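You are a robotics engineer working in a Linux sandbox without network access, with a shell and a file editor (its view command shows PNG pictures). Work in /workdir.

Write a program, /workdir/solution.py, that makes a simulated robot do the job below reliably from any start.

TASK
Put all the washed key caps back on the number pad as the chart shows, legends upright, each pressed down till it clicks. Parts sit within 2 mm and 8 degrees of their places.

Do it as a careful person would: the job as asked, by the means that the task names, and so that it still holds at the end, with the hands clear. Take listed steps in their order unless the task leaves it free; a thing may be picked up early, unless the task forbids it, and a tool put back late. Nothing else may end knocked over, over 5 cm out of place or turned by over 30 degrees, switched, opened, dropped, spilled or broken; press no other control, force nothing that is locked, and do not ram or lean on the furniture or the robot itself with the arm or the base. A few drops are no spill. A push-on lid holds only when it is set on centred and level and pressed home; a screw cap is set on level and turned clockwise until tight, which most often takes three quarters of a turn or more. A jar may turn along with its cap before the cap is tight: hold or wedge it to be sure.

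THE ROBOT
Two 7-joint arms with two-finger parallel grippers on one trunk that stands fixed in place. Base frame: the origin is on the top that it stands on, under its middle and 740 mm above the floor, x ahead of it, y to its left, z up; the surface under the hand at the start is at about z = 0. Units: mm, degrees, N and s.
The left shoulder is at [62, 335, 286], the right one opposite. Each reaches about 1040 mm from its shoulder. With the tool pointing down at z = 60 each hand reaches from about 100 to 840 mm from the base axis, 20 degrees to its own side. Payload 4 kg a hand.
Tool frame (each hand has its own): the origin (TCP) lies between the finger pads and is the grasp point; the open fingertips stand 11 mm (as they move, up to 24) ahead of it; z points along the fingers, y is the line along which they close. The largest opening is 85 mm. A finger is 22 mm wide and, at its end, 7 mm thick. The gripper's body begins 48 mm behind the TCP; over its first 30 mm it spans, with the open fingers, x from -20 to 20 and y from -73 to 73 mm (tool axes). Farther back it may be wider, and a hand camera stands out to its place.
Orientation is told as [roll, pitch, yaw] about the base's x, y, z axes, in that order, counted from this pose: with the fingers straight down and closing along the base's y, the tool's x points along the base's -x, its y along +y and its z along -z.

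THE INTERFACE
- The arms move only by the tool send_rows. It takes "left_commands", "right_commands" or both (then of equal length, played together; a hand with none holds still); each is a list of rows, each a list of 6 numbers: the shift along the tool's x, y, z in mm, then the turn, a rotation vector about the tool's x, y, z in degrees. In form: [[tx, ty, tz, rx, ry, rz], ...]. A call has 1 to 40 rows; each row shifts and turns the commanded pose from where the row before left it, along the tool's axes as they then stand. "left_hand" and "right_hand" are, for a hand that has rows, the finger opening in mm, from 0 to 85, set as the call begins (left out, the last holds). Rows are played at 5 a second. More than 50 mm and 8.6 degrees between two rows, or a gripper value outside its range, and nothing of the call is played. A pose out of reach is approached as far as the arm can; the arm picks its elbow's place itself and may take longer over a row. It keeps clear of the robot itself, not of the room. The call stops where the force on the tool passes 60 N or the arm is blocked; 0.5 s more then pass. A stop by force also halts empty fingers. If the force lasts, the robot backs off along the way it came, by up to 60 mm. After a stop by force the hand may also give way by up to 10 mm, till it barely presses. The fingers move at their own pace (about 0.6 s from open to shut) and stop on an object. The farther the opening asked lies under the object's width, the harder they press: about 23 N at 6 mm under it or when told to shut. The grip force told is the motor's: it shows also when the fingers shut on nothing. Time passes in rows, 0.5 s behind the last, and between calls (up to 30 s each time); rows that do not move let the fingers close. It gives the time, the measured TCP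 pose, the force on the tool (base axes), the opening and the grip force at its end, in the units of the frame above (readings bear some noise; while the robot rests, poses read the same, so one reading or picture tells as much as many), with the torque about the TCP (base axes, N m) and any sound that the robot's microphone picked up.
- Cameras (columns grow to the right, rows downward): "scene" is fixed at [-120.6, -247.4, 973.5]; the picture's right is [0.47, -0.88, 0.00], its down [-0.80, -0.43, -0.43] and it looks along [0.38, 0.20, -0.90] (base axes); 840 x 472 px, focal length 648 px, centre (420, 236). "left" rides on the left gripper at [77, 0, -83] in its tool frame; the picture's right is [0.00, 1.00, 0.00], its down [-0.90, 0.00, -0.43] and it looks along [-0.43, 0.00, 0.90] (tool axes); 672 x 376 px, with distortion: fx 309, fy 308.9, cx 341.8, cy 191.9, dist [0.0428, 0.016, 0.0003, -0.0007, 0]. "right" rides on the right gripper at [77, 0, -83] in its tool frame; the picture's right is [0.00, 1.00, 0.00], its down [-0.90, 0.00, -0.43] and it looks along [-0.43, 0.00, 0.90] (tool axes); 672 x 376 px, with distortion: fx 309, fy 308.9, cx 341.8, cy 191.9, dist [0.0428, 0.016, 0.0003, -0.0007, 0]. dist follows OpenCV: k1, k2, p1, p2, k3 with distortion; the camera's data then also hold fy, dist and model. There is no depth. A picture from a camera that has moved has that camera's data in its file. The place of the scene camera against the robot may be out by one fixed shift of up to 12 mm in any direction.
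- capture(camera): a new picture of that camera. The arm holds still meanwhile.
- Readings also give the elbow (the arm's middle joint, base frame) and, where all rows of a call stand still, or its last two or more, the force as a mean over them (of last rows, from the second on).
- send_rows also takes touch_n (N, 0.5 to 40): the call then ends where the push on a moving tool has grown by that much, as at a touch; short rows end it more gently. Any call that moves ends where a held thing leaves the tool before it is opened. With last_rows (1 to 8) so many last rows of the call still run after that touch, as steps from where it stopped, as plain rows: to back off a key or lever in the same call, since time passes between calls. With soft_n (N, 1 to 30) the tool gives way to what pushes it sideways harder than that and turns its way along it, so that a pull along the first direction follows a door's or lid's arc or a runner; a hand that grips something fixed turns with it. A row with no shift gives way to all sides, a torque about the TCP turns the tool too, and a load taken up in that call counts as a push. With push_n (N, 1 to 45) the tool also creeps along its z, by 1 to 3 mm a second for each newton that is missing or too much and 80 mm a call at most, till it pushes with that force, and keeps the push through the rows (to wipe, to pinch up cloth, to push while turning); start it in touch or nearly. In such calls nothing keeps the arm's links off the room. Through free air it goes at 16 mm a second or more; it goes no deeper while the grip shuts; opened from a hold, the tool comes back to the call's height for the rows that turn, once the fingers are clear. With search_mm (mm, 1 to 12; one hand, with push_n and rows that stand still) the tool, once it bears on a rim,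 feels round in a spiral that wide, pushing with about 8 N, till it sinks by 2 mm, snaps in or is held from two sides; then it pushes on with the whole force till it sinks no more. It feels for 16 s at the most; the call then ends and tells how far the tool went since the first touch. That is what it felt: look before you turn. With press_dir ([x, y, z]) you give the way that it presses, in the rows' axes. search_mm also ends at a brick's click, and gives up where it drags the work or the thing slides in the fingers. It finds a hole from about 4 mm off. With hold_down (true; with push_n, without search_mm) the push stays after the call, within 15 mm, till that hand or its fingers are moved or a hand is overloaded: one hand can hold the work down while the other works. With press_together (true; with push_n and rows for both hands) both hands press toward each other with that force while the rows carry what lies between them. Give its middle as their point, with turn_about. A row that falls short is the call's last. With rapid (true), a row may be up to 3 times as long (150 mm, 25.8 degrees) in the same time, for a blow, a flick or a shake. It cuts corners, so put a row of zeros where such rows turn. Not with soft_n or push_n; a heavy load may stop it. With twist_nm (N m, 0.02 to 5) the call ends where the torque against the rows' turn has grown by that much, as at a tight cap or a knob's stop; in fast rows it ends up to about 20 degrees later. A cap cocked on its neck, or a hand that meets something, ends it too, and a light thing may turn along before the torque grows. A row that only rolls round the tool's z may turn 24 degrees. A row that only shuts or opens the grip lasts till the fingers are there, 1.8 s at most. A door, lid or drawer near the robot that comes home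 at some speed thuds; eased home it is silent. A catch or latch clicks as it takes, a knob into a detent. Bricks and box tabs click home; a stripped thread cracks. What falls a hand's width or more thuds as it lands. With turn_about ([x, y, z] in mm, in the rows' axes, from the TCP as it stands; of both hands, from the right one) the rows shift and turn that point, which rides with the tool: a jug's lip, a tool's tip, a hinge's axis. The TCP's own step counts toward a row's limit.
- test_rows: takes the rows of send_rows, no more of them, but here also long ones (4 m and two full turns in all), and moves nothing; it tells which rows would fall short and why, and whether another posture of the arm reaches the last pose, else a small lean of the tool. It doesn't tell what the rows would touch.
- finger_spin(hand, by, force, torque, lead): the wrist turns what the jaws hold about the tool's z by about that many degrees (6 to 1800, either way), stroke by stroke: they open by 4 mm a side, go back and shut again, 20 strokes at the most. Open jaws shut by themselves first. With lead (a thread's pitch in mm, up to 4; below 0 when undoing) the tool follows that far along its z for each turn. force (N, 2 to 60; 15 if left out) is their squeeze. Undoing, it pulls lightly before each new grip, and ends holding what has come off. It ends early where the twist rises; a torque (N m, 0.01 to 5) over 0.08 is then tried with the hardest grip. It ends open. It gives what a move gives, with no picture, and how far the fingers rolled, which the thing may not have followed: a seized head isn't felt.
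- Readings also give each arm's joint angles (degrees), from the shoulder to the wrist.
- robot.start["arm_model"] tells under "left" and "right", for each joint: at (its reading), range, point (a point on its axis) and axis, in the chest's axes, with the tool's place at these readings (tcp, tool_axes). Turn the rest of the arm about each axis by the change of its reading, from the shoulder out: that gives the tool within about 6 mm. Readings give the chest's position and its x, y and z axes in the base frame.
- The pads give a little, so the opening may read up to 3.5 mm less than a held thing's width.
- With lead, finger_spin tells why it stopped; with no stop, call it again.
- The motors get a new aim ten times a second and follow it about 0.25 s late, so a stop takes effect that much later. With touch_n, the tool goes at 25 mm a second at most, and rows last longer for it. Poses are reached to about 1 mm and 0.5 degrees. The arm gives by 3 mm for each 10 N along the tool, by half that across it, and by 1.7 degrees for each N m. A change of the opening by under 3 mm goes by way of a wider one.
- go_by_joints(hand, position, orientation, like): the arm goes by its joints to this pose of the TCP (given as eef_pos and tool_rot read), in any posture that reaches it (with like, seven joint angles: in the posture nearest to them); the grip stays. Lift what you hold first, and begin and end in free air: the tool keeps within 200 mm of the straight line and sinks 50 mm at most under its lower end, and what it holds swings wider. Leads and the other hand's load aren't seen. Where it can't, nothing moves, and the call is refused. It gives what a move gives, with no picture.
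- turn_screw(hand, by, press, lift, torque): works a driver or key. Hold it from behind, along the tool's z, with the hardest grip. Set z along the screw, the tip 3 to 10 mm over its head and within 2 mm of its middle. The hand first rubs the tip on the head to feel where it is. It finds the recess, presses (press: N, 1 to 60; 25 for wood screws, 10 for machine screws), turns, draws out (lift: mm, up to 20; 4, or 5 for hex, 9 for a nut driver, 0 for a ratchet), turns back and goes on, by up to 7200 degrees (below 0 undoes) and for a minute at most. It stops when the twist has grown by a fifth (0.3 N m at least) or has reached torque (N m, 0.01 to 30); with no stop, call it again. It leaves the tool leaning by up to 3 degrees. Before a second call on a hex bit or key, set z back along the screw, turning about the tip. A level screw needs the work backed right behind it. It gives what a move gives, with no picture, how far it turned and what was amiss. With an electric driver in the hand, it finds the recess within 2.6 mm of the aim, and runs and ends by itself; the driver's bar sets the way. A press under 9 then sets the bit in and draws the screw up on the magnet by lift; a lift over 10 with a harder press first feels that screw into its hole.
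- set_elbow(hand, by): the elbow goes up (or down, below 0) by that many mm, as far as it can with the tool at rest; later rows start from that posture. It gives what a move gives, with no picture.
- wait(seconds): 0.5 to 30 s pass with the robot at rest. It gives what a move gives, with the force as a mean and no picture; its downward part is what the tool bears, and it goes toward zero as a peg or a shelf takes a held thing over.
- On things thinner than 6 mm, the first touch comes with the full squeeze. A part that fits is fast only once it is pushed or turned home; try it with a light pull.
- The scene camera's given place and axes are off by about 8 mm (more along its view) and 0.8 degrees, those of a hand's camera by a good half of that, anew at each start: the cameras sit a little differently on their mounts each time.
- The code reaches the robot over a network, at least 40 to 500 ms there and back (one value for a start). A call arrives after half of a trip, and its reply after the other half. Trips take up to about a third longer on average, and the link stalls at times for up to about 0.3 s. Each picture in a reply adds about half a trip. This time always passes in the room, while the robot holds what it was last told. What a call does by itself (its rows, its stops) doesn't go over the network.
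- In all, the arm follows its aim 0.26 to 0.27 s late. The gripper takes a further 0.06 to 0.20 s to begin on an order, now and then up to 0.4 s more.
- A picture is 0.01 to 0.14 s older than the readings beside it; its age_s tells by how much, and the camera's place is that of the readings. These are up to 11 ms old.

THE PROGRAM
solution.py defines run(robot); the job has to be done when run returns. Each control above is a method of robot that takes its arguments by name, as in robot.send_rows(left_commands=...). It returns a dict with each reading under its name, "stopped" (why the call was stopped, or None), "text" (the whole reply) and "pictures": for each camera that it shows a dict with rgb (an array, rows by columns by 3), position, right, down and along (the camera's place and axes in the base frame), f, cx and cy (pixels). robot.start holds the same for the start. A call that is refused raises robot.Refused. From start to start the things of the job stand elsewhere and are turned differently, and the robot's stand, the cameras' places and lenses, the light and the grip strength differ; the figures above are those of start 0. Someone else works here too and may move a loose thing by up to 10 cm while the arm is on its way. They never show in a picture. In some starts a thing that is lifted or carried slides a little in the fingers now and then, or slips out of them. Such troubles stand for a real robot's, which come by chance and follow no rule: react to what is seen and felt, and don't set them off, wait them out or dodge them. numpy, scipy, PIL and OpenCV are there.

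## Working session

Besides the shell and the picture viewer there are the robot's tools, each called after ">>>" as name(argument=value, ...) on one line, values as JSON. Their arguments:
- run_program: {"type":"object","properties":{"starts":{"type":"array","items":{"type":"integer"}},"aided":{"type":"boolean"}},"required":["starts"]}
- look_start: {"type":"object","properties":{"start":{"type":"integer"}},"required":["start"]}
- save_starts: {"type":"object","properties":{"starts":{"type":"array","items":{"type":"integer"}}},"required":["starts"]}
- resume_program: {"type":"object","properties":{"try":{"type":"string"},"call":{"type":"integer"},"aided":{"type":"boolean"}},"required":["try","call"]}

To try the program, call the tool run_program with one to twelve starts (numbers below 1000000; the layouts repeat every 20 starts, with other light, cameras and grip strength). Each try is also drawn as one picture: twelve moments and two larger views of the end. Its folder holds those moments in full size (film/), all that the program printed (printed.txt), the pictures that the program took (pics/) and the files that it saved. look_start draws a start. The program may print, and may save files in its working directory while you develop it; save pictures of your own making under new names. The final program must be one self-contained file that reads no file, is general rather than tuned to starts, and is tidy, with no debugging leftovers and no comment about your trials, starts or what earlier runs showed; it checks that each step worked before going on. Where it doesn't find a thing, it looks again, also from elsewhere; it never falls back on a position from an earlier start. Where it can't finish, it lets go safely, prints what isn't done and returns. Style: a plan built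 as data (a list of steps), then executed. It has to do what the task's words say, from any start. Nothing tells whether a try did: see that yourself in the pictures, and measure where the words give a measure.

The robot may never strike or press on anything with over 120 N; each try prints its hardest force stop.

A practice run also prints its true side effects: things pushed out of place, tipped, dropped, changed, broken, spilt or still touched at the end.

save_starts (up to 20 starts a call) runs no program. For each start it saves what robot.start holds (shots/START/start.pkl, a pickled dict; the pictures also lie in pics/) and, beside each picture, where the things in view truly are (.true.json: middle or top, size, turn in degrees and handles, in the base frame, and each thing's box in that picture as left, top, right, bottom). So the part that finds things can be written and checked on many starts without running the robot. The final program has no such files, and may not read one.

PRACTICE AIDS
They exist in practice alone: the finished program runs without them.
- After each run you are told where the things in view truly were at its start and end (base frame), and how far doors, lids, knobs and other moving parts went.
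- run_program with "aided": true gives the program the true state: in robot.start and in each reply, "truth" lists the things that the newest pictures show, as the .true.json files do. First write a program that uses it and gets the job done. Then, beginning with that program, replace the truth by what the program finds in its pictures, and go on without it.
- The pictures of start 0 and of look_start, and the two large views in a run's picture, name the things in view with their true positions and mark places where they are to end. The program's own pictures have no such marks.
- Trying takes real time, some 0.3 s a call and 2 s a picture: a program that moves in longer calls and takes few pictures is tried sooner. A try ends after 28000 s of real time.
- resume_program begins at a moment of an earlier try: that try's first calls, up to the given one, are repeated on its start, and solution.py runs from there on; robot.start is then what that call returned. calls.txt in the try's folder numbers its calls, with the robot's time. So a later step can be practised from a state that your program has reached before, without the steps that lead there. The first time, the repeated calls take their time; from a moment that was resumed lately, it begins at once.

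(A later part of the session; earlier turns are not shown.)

```bash
cd /workdir; cut -c1-210 runs/011_start42/log.txt | sed -n '12,175p'
```

```text
[22]   #6 go_b r   t=18.8 6.8s [ 360.1 -109.9  200.3] [ 0.   0.2 -0.2] F [-0.3 -0.7  0.1] gap 85.3   dj 0 
[24]   #7 go_b r   t=20.4 1.4s [276.7 -20.4 145.9] [-0.1  0.1 30.2] F [ 0.6  0.6 -0.4] gap 85.3   dj 3 
[26]  spot 60 0.44 [300.  -14.   15.4  -0.   -0.  -90. ] 1.2s
[26] STEP feel_level #8 left
[28]   #9 go_b r   t=23.5 1.6s [ 359.8 -110.4  200.3] [ 0.4 -0.1  0. ] F [-0.2  0.4 -0.6] gap 85.3   dj 1 
[31]   #10 go_b r   t=28.0 3.0s [ 320.  -600.2  330.2] [  0.1   0.1 -90. ] F [ 0.7  0.2 -0.4] gap 85.3   dj 4 
[33]   keys send_rows ['stopped', 'text', 'clock', "left joints allow a turn about the tool's z of", 'chest position', 'chest axes', 'pictures']
[33]   #11 send l 3 hand=0 t=30.2 1.9s [320.2 600.2 329.8] [ 0.1  0.1 89.9] F [-0.1 -0.3 -0.9] gap 0.1   
[37]   #12 go_b l   t=35.5 4.5s [299.6  -0.2 109.4] [ 0.1 -0.2 20. ] F [-0.6  0.3 -0.3] gap 0.1   dj 2 
[39]   #13 go_b l   t=36.5 1.6s [300.  -14.3  89.6] [ 0.2 -0.2 20. ] F [ 0.7  0.5 -0.6] gap 0.1   dj 2 
[41]   #14 send l 10 ch_n=2.5 t=39.2 2.0s [299.8 -13.6  45.2] [ 0.1 -0.2 20.1] F [-0.9 -0.1  0.2] gap 0.1   
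[44]   keys send_rows ['stopped', 'text', 'clock', "left joints allow a turn about the tool's z of", 'chest position', 'chest axes', 'stopped in row 10 (left hand)', 'pictures']
[44]   #15 send l 16 ch_n=2.5 t=41.9 2.8s [300.5 -14.2  39.9] [ 0.1 -0.2 20.1] F [ 0.   0.3 -0.4] gap 0.1 TOUCH  
[44]  lower 8.5 miss [ 0.5 -0.2]
[45]   #16 send l 2 hand=85 t=43.1 1.8s [299.7 -12.8 111.1] [ 0.1 -0.1 20. ] F [-0.8  0.2  0.4] gap 85.2   
[45]  level left 0.5
[45] STEP calibrate #16 left
[46]   #17 go_b l   t=44.2 0.7s [309.5 -10.6 115.9] [ 0.1 -0.1 20. ] F [-0.9 -0.5 -0.5] gap 85.2   dj 1 
[50]   #19 go_b l   t=47.9 2.6s [282.1 -20.1  89.5] [  0.3 -21.9  20. ] F [ 0.1 -0.6  0.3] gap 85.2   dj 1 
[53]   #21 go_b l   t=51.1 1.9s [296.1  -4.5  80.6] [  0.1  -0.1 110.1] F [0.2 0.2 0. ] gap 85.2   dj 0 
[56]   #23 go_b l   t=54.4 2.2s [308.4 -37.   92.4] [  0.1 -24.9 110. ] F [-0.1 -0.7 -0.7] gap 85.2   dj 0 
[62]   #25 go_b l   t=59.7 4.2s [290.3 -17.5  81.3] [  -0.1    0.1 -160.1] F [0.5 0.2 0.3] gap 85.2   dj 0 
[66]   #27 go_b l   t=63.0 2.4s [267.  -25.9  83. ] [   0.    20.  -159.9] F [-0.7  0.  -0.3] gap 85.2   dj 2 
[71]   #29 go_b l   t=68.2 4.0s [301.1   2.2  89.9] [  0.2 -19.9 -95.3] F [ 0.5  0.  -0.2] gap 85.2   dj 1 
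[76]   #31 go_b l   t=72.3 3.1s [299.4 -24.6  80.7] [  0.2  -0.1 -95.1] F [0.8 0.3 0.5] gap 85.2   dj 1 
[78]  spot 35 0.61 [302.  -11.   15.4  -0.   -0.  -90. ] 1.1s
[79]  spot 35 0.58 [302.  -10.   15.4  -0.   -0.  -90. ] 0.8s
[80]  spot 35 0.61 [302.   -8.   15.4  -0.   -0.  -90. ] 0.9s
[81]  spot 35 0.49 [301.   -8.   15.4  -0.   -0.  -90. ] 1.0s
[82]  spot 35 0.58 [299.   -9.   15.4  -0.   -0.  -90. ] 1.0s
[83]  spot 35 0.62 [299.   -9.   15.4  -0.   -0.  -90. ] 0.9s
[84]  spot 35 0.47 [299.  -11.   15.4  -0.   -0.  -90. ] 0.9s
[85]  spot 35 0.58 [299.  -11.   15.4  -0.   -0.  -90. ] 1.0s
[86]  cal 8 [300.32  -9.7   15.4    0.     0.   -89.62] [ 0.44 -2.77  0.84 -0.47  0.32 -0.6 ] 0.85
[86] STEP feel_level #32 right
[92]   #33 go_b l   t=82.3 6.1s [299.4   0.4 110.8] [  0.3  -0.2 -95.1] F [-0.4  0.7  1.1] gap 85.2   dj 1 
[103]   #34 go_b l   t=97.0 10.9s [320.7 599.8 330.8] [-0.1  0.1 90.2] F [ 0.1  0.  -0.6] gap 85.2   dj 2 
[105]   keys send_rows ['stopped', 'text', 'clock', "right joints allow a turn about the tool's z of", 'chest position', 'chest axes', 'pictures']
[105]   #35 send r 3 hand=0 t=99.2 1.4s [ 320.1 -600.1  330. ] [  0.    0.1 -90. ] F [0.2 1.  0.4] gap 0.0   
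[109]   #36 go_b r   t=104.2 4.6s [299.7  -9.4  89.2] [  0.   -0.1 -20.1] F [-1.1  0.1  0.5] gap 0.0   dj 3 
[111]   #37 send r 10 ch_n=2.5 t=106.9 2.3s [300.8 -10.1  45.1] [  0.   -0.1 -20.2] F [ 0.4  0.2 -1.3] gap 0.0   
[114]   keys send_rows ['stopped', 'text', 'clock', "right joints allow a turn about the tool's z of", 'chest position', 'chest axes', 'stopped in row 9 (right hand)', 'pictures']
[114]   #38 send r 16 ch_n=2.5 t=109.4 2.2s [299.9  -9.6  39.9] [  0.   -0.1 -20.1] F [ 0.   0.1 -0.1] gap 0.0 TOUCH  
[114]  lower 8.5 miss [-0.42  0.1 ]
[115]   #39 send r 2 hand=85 t=111.0 1.3s [298.   -8.1 109.7] [  0.1  -0.1 -20.1] F [-0.5 -1.  -0.4] gap 85.2   
[115]  level right 0.5
[115] STEP calibrate #39 right
[116]   #40 go_b r   t=112.2 1.2s [310.1 -13.2 115.7] [  0.1  -0.1 -20.1] F [ 0.2 -0.2 -0.2] gap 85.2   dj 3 
[119]   #42 go_b r   t=115.9 2.1s [282.4  -4.   89. ] [  0.2 -22.  -20.2] F [ 0.3 -0.5 -0.1] gap 85.2   dj 1 
[122]   #44 go_b r   t=119.0 1.7s [297.3 -19.4  80.2] [   0.1   -0.2 -109.9] F [-0.8 -0.3  0.2] gap 85.2   dj 0 
[125]   #46 go_b r   t=122.2 2.0s [308.9  13.7  92. ] [  -0.1  -24.8 -109.8] F [-0.3 -0.7  0.1] gap 85.2   dj 0 
[131]   #48 go_b r   t=127.6 3.4s [291.   -7.   80.7] [  0.    0.1 159.9] F [ 0.3 -0.2  0.5] gap 85.2   dj 1 
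[135]   #50 go_b r   t=131.1 2.6s [267.    2.2  82.8] [ -0.2  19.9 160. ] F [-0.3  0.3 -0.1] gap 85.2   dj 1 
[139]   #52 go_b r   t=136.5 3.4s [302.3 -25.6  90.3] [  0.  -20.1  95.1] F [ 0.6 -0.2 -0.6] gap 85.2   dj 1 
[143]   #54 go_b r   t=140.7 2.5s [299.1   0.8  81.3] [-0.1  0.  95.1] F [ 0.   0.2 -0.2] gap 85.2   dj 1 
[144]  spot 35 0.37 [298.3 -13.7  15.4  -0.   -0.  -90. ] 0.9s
[145]  spot 35 0.34 [297.3 -12.7  15.4  -0.   -0.  -90. ] 0.8s
[146]  spot 35 0.24 [296.3  -9.7  15.4  -0.   -0.  -90. ] 1.0s
[147]  spot 35 0.25 [306.3 -18.7  15.4   0.    0.  180. ] 0.8s
[148]  spot 35 0.26 [301.3  -7.7  15.4  -0.   -0.  -90. ] 0.8s
[149]  spot 35 0.3 [300.3  -7.7  15.4  -0.   -0.  -90. ] 0.8s
[150]  spot 35 0.29 [311.3  -2.7  15.4   0.    0.    0. ] 0.8s
[150]  spot 35 0.28 [302.3 -11.7  15.4  -0.   -0.  -90. ] 0.9s
[151]  cal 8 [299.6  -10.83  15.4    0.     0.   -89.49] [ 2.77  0.04 -8.45 -0.07  0.21 -0.66] 0.27
[151] STEP survey #55
[167]   #56 go_b r   t=155.3 10.7s [ 280.5 -105.   175.9] [ -0.2  14.9 119.8] F [-0.6  0.5 -0.6] gap 85.2   dj 1 
[171]   #58 go_b r   t=158.3 2.5s [220.1 -39.8 175.7] [   0.1   14.8 -179.9] F [1.1 0.1 1.2] gap 85.2   dj 1 
[174]   #60 go_b r   t=161.9 2.4s [ 400.5 -169.9  175.7] [  -0.1   14.8 -179.8] F [0.5 0.6 0.3] gap 85.2   dj 1 
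[179]   #62 go_b r   t=167.1 3.2s [ 340.1 -300.   175.7] [ 0.2 15.  90.2] F [ 0.8 -0.4  0. ] gap 85.2   dj 2 
[181]   #64 go_b r   t=169.3 1.5s [ 339.8 -430.2  176. ] [-0.1 14.7 90.2] F [ 0.5 -0.1  0.5] gap 85.2   dj 2 
[191]   #66 go_b r   t=181.3 8.5s [ 339.9 -300.2  175.6] [ -0.2  15.1 -90.3] F [-0.2  0.3  0.4] gap 85.2   dj 2 
[195]   #68 go_b r   t=185.1 3.1s [279.8  25.  175. ] [  0.1  14.8 -60. ] F [-0.1  0.4  0. ] gap 85.2   dj 1 
[199]   #70 go_b r   t=188.1 2.3s [159.9  25.1 175.6] [ 0.  14.7 -0.2] F [0.5 0.  0.1] gap 85.2   dj 4 
[203]   #72 go_b r   t=191.2 3.0s [400.4  90.1 175.3] [-0.1 15.  -0.2] F [-0.1  0.   0.1] gap 85.2   dj 1 
[206]   #74 go_b r   t=193.4 1.5s [360.2  -0.3 331. ] [ 0.  14.9  0.2] F [ 0.5 -0.5  0.6] gap 85.2   dj 3 
[210]   #75 go_b r   t=198.1 4.5s [ 320.1 -600.1  330.6] [  0.2   0.1 -89.9] F [0.6 0.5 1. ] gap 85.2   dj 4 
[218]   #76 go_b l   t=207.9 7.5s [280.3 414.7 175.6] [  0.  -14.8 -90.1] F [-0.2  0.4 -0.6] gap 85.2   dj 3 
[226]   #78 go_b l   t=216.8 6.3s [340.2 285.2 175.3] [ 0.1 14.9 90. ] F [ 0.4 -0.3  0.6] gap 85.2   dj 4 
[237]   #80 go_b l   t=231.1 9.6s [279.9 284.8 175.5] [  0.   15.1 -59.9] F [-0.1  0.7 -0.3] gap 85.2   dj 3 
[240]   #82 go_b l   t=233.5 2.2s [340.1 284.5 175.3] [ -0.1  15.  -89.8] F [ 0.5 -0.5 -0.8] gap 85.2   dj 0 
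[244]   #84 go_b l   t=236.0 2.3s [279.8  89.6 175.2] [  0.   15.1 -89.7] F [-0.8  0.3  1. ] gap 85.2   dj 0 
[258]  survey 2 20 [(322, 326, 0.54), (338, 316, 0.62), (162, 308, 0.5), (274, 302, 0.71), (478, 296, 0.5), (408, 292, 0.58), (406, 242, 1.0), (530, 234, 0.62), (118, 194, 1.0), (406, 156, 1.0), (436, 144, 0.67
[258] STEP examine #85 (array([322., 326.,  13.]), None)
[268]   #86 go_b l   t=252.6 9.8s [303.  344.1 147.8] [  0.   -0.1 -44.9] F [-0.4 -0.2 -0.3] gap 85.2   dj 2 
[275]   #88 go_b l   t=262.4 6.9s [340.5 308.1 148.3] [ -0.2   0.1 135.1] F [-0.1  0.1 -0.1] gap 85.2   dj 1 
[279]   #90 go_b l   t=266.3 2.3s [299.1 238.8 117.2] [  0.3 -29.9  74.8] F [0.3 0.2 0.2] gap 85.2   dj 2 
[290]   #92 go_b l   t=274.2 4.8s [382.4 326.7 136.3] [   0.   -15.1 -179.8] F [ 0.2 -0.2  0. ] gap 85.2   dj 0 
[292]  identify 4 None wide [319.1 346.    9. ] tilt 180.0 m 0.00 sh 0.42 sc 8.2 6.9s
[292] STEP examine #93 (array([338., 316.,  13.]), None)
[295]   #94 go_b l   t=277.9 2.4s [333.5 320.8 119.3] [  0. -15. 135.] F [ 0.3 -0.3 -0.1] gap 85.2   dj 1 
[298]   #96 go_b l   t=281.7 2.2s [380.3 359.4 136. ] [  -0.2  -15.1 -134.9] F [0.  0.7 0.6] gap 85.2   dj 2 
[303]   #98 go_b l   t=285.2 2.9s [380.2 358.6 186.6] [  -0.1   -0.1 -179.9] F [ 0.  -0.1  0.9] gap 85.2   dj 2 
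[307]   #99 go_b l   t=290.3 3.2s [342.8 320.2 120.1] [  0.  -14.8  44.9] F [ 0.   0.2 -0.3] gap 85.2   dj 1 
[309]  identify 3 None wide [330.7 336.5   7.8] tilt 49.2 m 0.13 sh 0.36 sc -0.8 2.6s
[309] STEP examine #100 (array([162., 308.,  13.]), None)
[312]   #101 go_b l   t=293.7 2.0s [360.  220.4 110.6] [  0.  -14.9  45. ] F [ 0.  -0.3 -0.4] gap 85.2   dj 2 
[314]   #102 go_b l   t=297.8 2.3s [185.5 220.8 116.6] [  0.  -30.1 104.8] F [ 0.3  0.2 -0.9] gap 85.2   dj 2 
[317]   #104 go_b l   t=300.6 1.5s [214.1 278.  136.7] [  0.  -15.  149.8] F [0.  0.1 0.1] gap 85.2   dj 0 
[323]   #106 go_b l   t=304.9 3.0s [203.  349.3 155.3] [   0.   -30.1 -135. ] F [ 0.3 -1.1 -0.2] gap 85.2   dj 2 
[325]  identify 3 None square [167.1 321.2   7.1] tilt 55.8 m 0.00 sh 0.24 sc -2.8 2.5s
[325] STEP examine #107 (array([274., 302.,  13.]), None)
[327]   #108 go_b l   t=307.8 1.6s [244.6 303.2 190.9] [   0.   -29.9 -135.2] F [-0.3 -0.3 -1. ] gap 85.2   dj 0 
[329]   #109 go_b l   t=311.0 1.8s [286.5 257.4  87.5] [ -0.1 -30.  104.9] F [0.2 0.3 0. ] gap 85.2   dj 1 
[332]   #111 go_b l   t=313.6 2.2s [267.8 303.8 119.1] [  0.  -15.3 165. ] F [-0.5  0.8 -0.2] gap 85.2   dj 0 
[336]   #113 go_b l   t=317.7 2.0s [289.2 360.2 137.1] [   0.   -15.  -104.8] F [ 0.7  0.5 -0.7] gap 85.2   dj 0 
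[350]   #115 go_b l   t=331.0 8.0s [261.1 279.4 147.8] [ 0.3  0.2 59.9] F [ 0.6 -0.4 -0.1] gap 85.2   dj 10 
[352]  identify 4 None wide [260.7 307.1   9. ] tilt 176.7 m 0.00 sh 0.41 sc 7.5 7.2s
[352] STEP examine #116 (array([478., 296.,  13.]), None)
[355]   #117 go_b l   t=334.8 2.3s [465.6 273.5 147.7] [-0.1  0.1 59.9] F [-0.3 -0.6 -0.3] gap 85.2   dj 2 
[359]   #119 go_b l   t=339.2 3.2s [433.3 217.3 116.3] [  0.3 -29.8  60. ] F [-0.7 -0.2  0.1] gap 85.2   dj 1 
[364]   #121 go_b l   t=344.6 3.4s [433.4 217.8 166.8] [  0.1   0.2 179.8] F [ 0.7 -0.5  0.2] gap 85.2   dj 1 
[365]   #122 go_b l   t=347.2 1.6s [463.  281.2 165.5] [   0.    -0.1 -135. ] F [-0.3  0.2 -0.2] gap 85.2   dj 0 
[378]   #124 go_b l   t=356.4 5.3s [425.9 325.8 186.5] [  0.1   0.  -89.8] F [0.  0.8 0.1] gap 85.2   dj 1 
[380]   #125 go_b l   t=358.9 1.8s [426.1 325.8 136.3] [  0.1 -14.9 -30. ] F [-0.1  0.   0. ] gap 85.2   dj 4 
[383]  identify 4 None wide [457.6 286.2   8.6] tilt 58.9 m 0.14 sh 0.46 sc 5.2 8.6s
[383] STEP examine #126 (array([408., 292.,  13.]), None)
[385]   #127 go_b l   t=362.6 2.2s [396.9 250.9 127.7] [  0.1  -0.2 -90. ] F [-0.9 -0.3 -0.1] gap 85.2   dj 1 
[386]   #128 go_b l   t=364.2 1.0s [396.5 250.6  77.2] [  -0.2    0.1 -105.1] F [-0.3  0.4 -0.3] gap 85.2   dj 1 
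[392]   #130 go_b l   t=371.8 5.0s [359.9 220.  110.3] [  0.1 -30.   60. ] F [-0.3 -0.2  0. ] gap 85.2   dj 1 
[393]   #131 go_b l   t=373.1 0.9s [384.9 251.6  87.5] [  0.2 -29.9  60.1] F [ 0.2 -0.4  0.6] gap 85.2   dj 1 
[398]   #133 go_b l   t=377.9 2.9s [385.9 251.7 137.9] [ 0.2  0.1 89.8] F [-0.3  0.3 -0.6] gap 85.2   dj 1 
[399]   #134 go_b l   t=379.3 1.2s [414.9 266.9 147.7] [  0.2   0.1 105. ] F [-0.3  0.5 -0.2] gap 85.2   dj 1 
[411]   #136 go_b l   t=389.4 5.9s [349.9 276.  136.9] [  0.  -15.1  14.9] F [ 0.4 -0.2 -0.2] gap 85.2   dj 1 
[414]  identify 4 None wide [428.2 290.9   8.8] tilt 96.8 m 0.09 sh 0.44 sc 6.9 8.6s
[414] STEP examine #137 (array([406., 242.,  13.]), None)
[416]   #138 go_b l   t=392.9 2.1s [360.1 220.  110.4] [-0.1 -0.2 44.9] F [ 0.3  0.3 -0.3] gap 85.2   dj 4 
[417]   #139 go_b l   t=394.8 1.3s [409.7 254.5  67.2] [ 0.2  0.  74.9] F [ 0.4 -0.7 -1.2] gap 85.2   dj 2 
[421]   #141 go_b l   t=399.5 2.9s [359.9 220.1 110.4] [ -0.2   0.1 135.1] F [-0.4  0.3  0.6] gap 85.2   dj 0 
[425]   #142 go_b l   t=404.6 4.1s [396.7 233.1  67.1] [   0.    -0.1 -135. ] F [-0.6 -0.8  0.7] gap 85.2   dj 2 
[427]  identify 2 8 square [407.9 234.6   9. ] tilt 0.0 m 0.96 sh 0.80 sc 28.0 1.3s
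[428]  grip left straight lean 0 hold [ 0.  0. 29.] open 25.0 hover 50 cost 1.2 neighbours [] 0.4s
[428] STEP pick #143 (array([406., 242.,  13.]), '8')
[430]   #144 send l 3 hand=25 t=408.4 2.7s [396.6 233.1  67.1] [   0.    -0.1 -135. ] F [-0.6  0.4  0.1] gap 24.8   
[432]   #145 go_b l   t=410.9 2.0s [407.6 234.6  89.1] [   0.1   -0.1 -102.4] F [-0.1  0.1  0.2] gap 24.8   dj 2 
[435]   seen 8 square [408.1 235.    9. ] tilt 0.1 m 0.98 sh 0.78 sc 26.1
[435]  again [ 0.2  0.4  0.  -0.1  0.   1.1]
[438]   #147 send l 9 ch_n=3 t=415.4 2.7s [408.  234.6  49. ] [   0.1   -0.1 -101.1] F [-0.3 -0.2 -0.6] gap 24.8   
[440]   #148 send l 7 ch_n=3 t=417.4 2.1s [408.2 236.1  38.2] [   0.1   -0.1 -101.1] F [0.6 0.6 0.5] gap 24.8   
[440]  lower -0.31 miss [0.09 1.01]
[442]   #149 send l 3 hand=0 t=419.1 1.9s [408.7 235.4  38.4] [   0.1   -0.1 -101.1] F [-0.6 -0.5  0.6] gap 16.2   
[444]   #150 send l 2  t=420.2 1.9s [408.5 234.9  88.4] [   0.2   -0.1 -101.2] F [-0.3 -0.5 -0.3] gap 16.2   
[444] STEP insert #150 (array([406., 242.,  13.]), '8')
[447]   #151 go_b l   t=423.1 3.6s [318.3  -1.1  76. ] [   0.2   -0.3 -179.4] F [ 1.  -0.1  0.6] gap 16.2   dj 1 
[449]   seen 8 square [318.7  -1.   46.3] tilt 2.4 m 0.89 sh 0.77 sc 23.5
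[449]  inhand [ 0.9 -0.2  0.3 -0.2  2.7 -0.5] held [ 0.5 -0.2 29.2] 0.6s
[449]  track True [ 1.1  0.9  0.  -0.  -0.  -0.1] 9/9 [] 0.0s
[452]   #153 send l 6 ch_n=3 t=425.9 2.6s [317.9  -0.5  56.9] [   0.    -0.1 -179.8] F [ 0.3 -0.2 -0.3] gap 16.2   
[454]   #154 send l 8 ch_n=3 t=428.2 2.3s [319.1   0.   50. ] [   0.1    0.  -179.8] F [-0.2 -0.4  0.6] gap 16.2   
[454]  lower 0.13 miss [0.27 0.41]
[456]   #155 send l 3 hand=25 t=429.6 1.2s [319.1   0.   50. ] [   0.1    0.  -179.8] F [-0.3 -0.2  0.1] gap 25.4   
[456]   #156 send l 1  t=430.5 0.7s [319.9  -0.6  64.4] [   0.1    0.  -179.8] F [-0.2  0.3  0.8] gap 25.4   
[456] STEP press #156 (array([320.,  -0.,  17.]), '8')
[457]   #157 send l 1 hand=0 t=431.9 1.2s [320.   -0.7  62.2] [   0.1    0.  -179.8] F [ 0.   0.7 -0.5] gap 0.0   
[460]   #158 send l 10 ch_n=3 t=434.6 2.4s [320.   -0.8  51.1] [   0.1    0.  -179.8] F [-1.5  0.   0. ] gap 0.0 TOUCH  
[463]   keys send_rows ['stopped', 'text', 'clock', "left joints allow a turn about the tool's z of", 'chest position', 'chest axes', 'heard', 'stopped in row 10 (left hand)', 'pictures']
[463]   #159 send l 12 ch_n=14 t=437.4 3.5s [319.9  -1.   50. ] [   0.1    0.  -179.8] F [-0.6  0.2  1.5] gap 0.0 TOUCH  heard: snap
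[467]   keys send_rows ['stopped', 'text', 'clock', "left joints allow a turn about the tool's z of", 'chest position', 'chest axes', 'stopped in row 13 (left hand)', 'pictures']
[467]   #160 send l 16 ch_n=22 t=440.6 3.8s [319.6  -0.6  49.9] [   0.    -0.1 -179.8] F [-1.8  1.   1.6] gap 0.0 TOUCH  
[468]   #161 send l 2  t=441.7 1.1s [319.3   0.7  95.9] [   0.2    0.  -179.9] F [-0.2 -0.5  0.7] gap 0.0   
[469] PRINT 8 is on.
[469] STEP examine #162 (array([530., 234.,  13.]), None)
[473]   #163 go_b l   t=446.2 3.5s [425.5 104.2 191.8] [  0.2   0.2 135. ] F [-0.5  0.  -0.3] gap 0.0   dj 2 
[477]   #164 go_b l   t=450.2 3.6s [530.7 207.7 147.8] [ 0.3  0.1 90.3] F [ 0.3  0.6 -0.1] gap 0.0   dj 0 
[478]   #165 send l 3 hand=85 t=452.1 1.4s [530.6 207.7 147.7] [ 0.3  0.1 90.2] F [0.8 0.3 0.4] gap 84.8   
```

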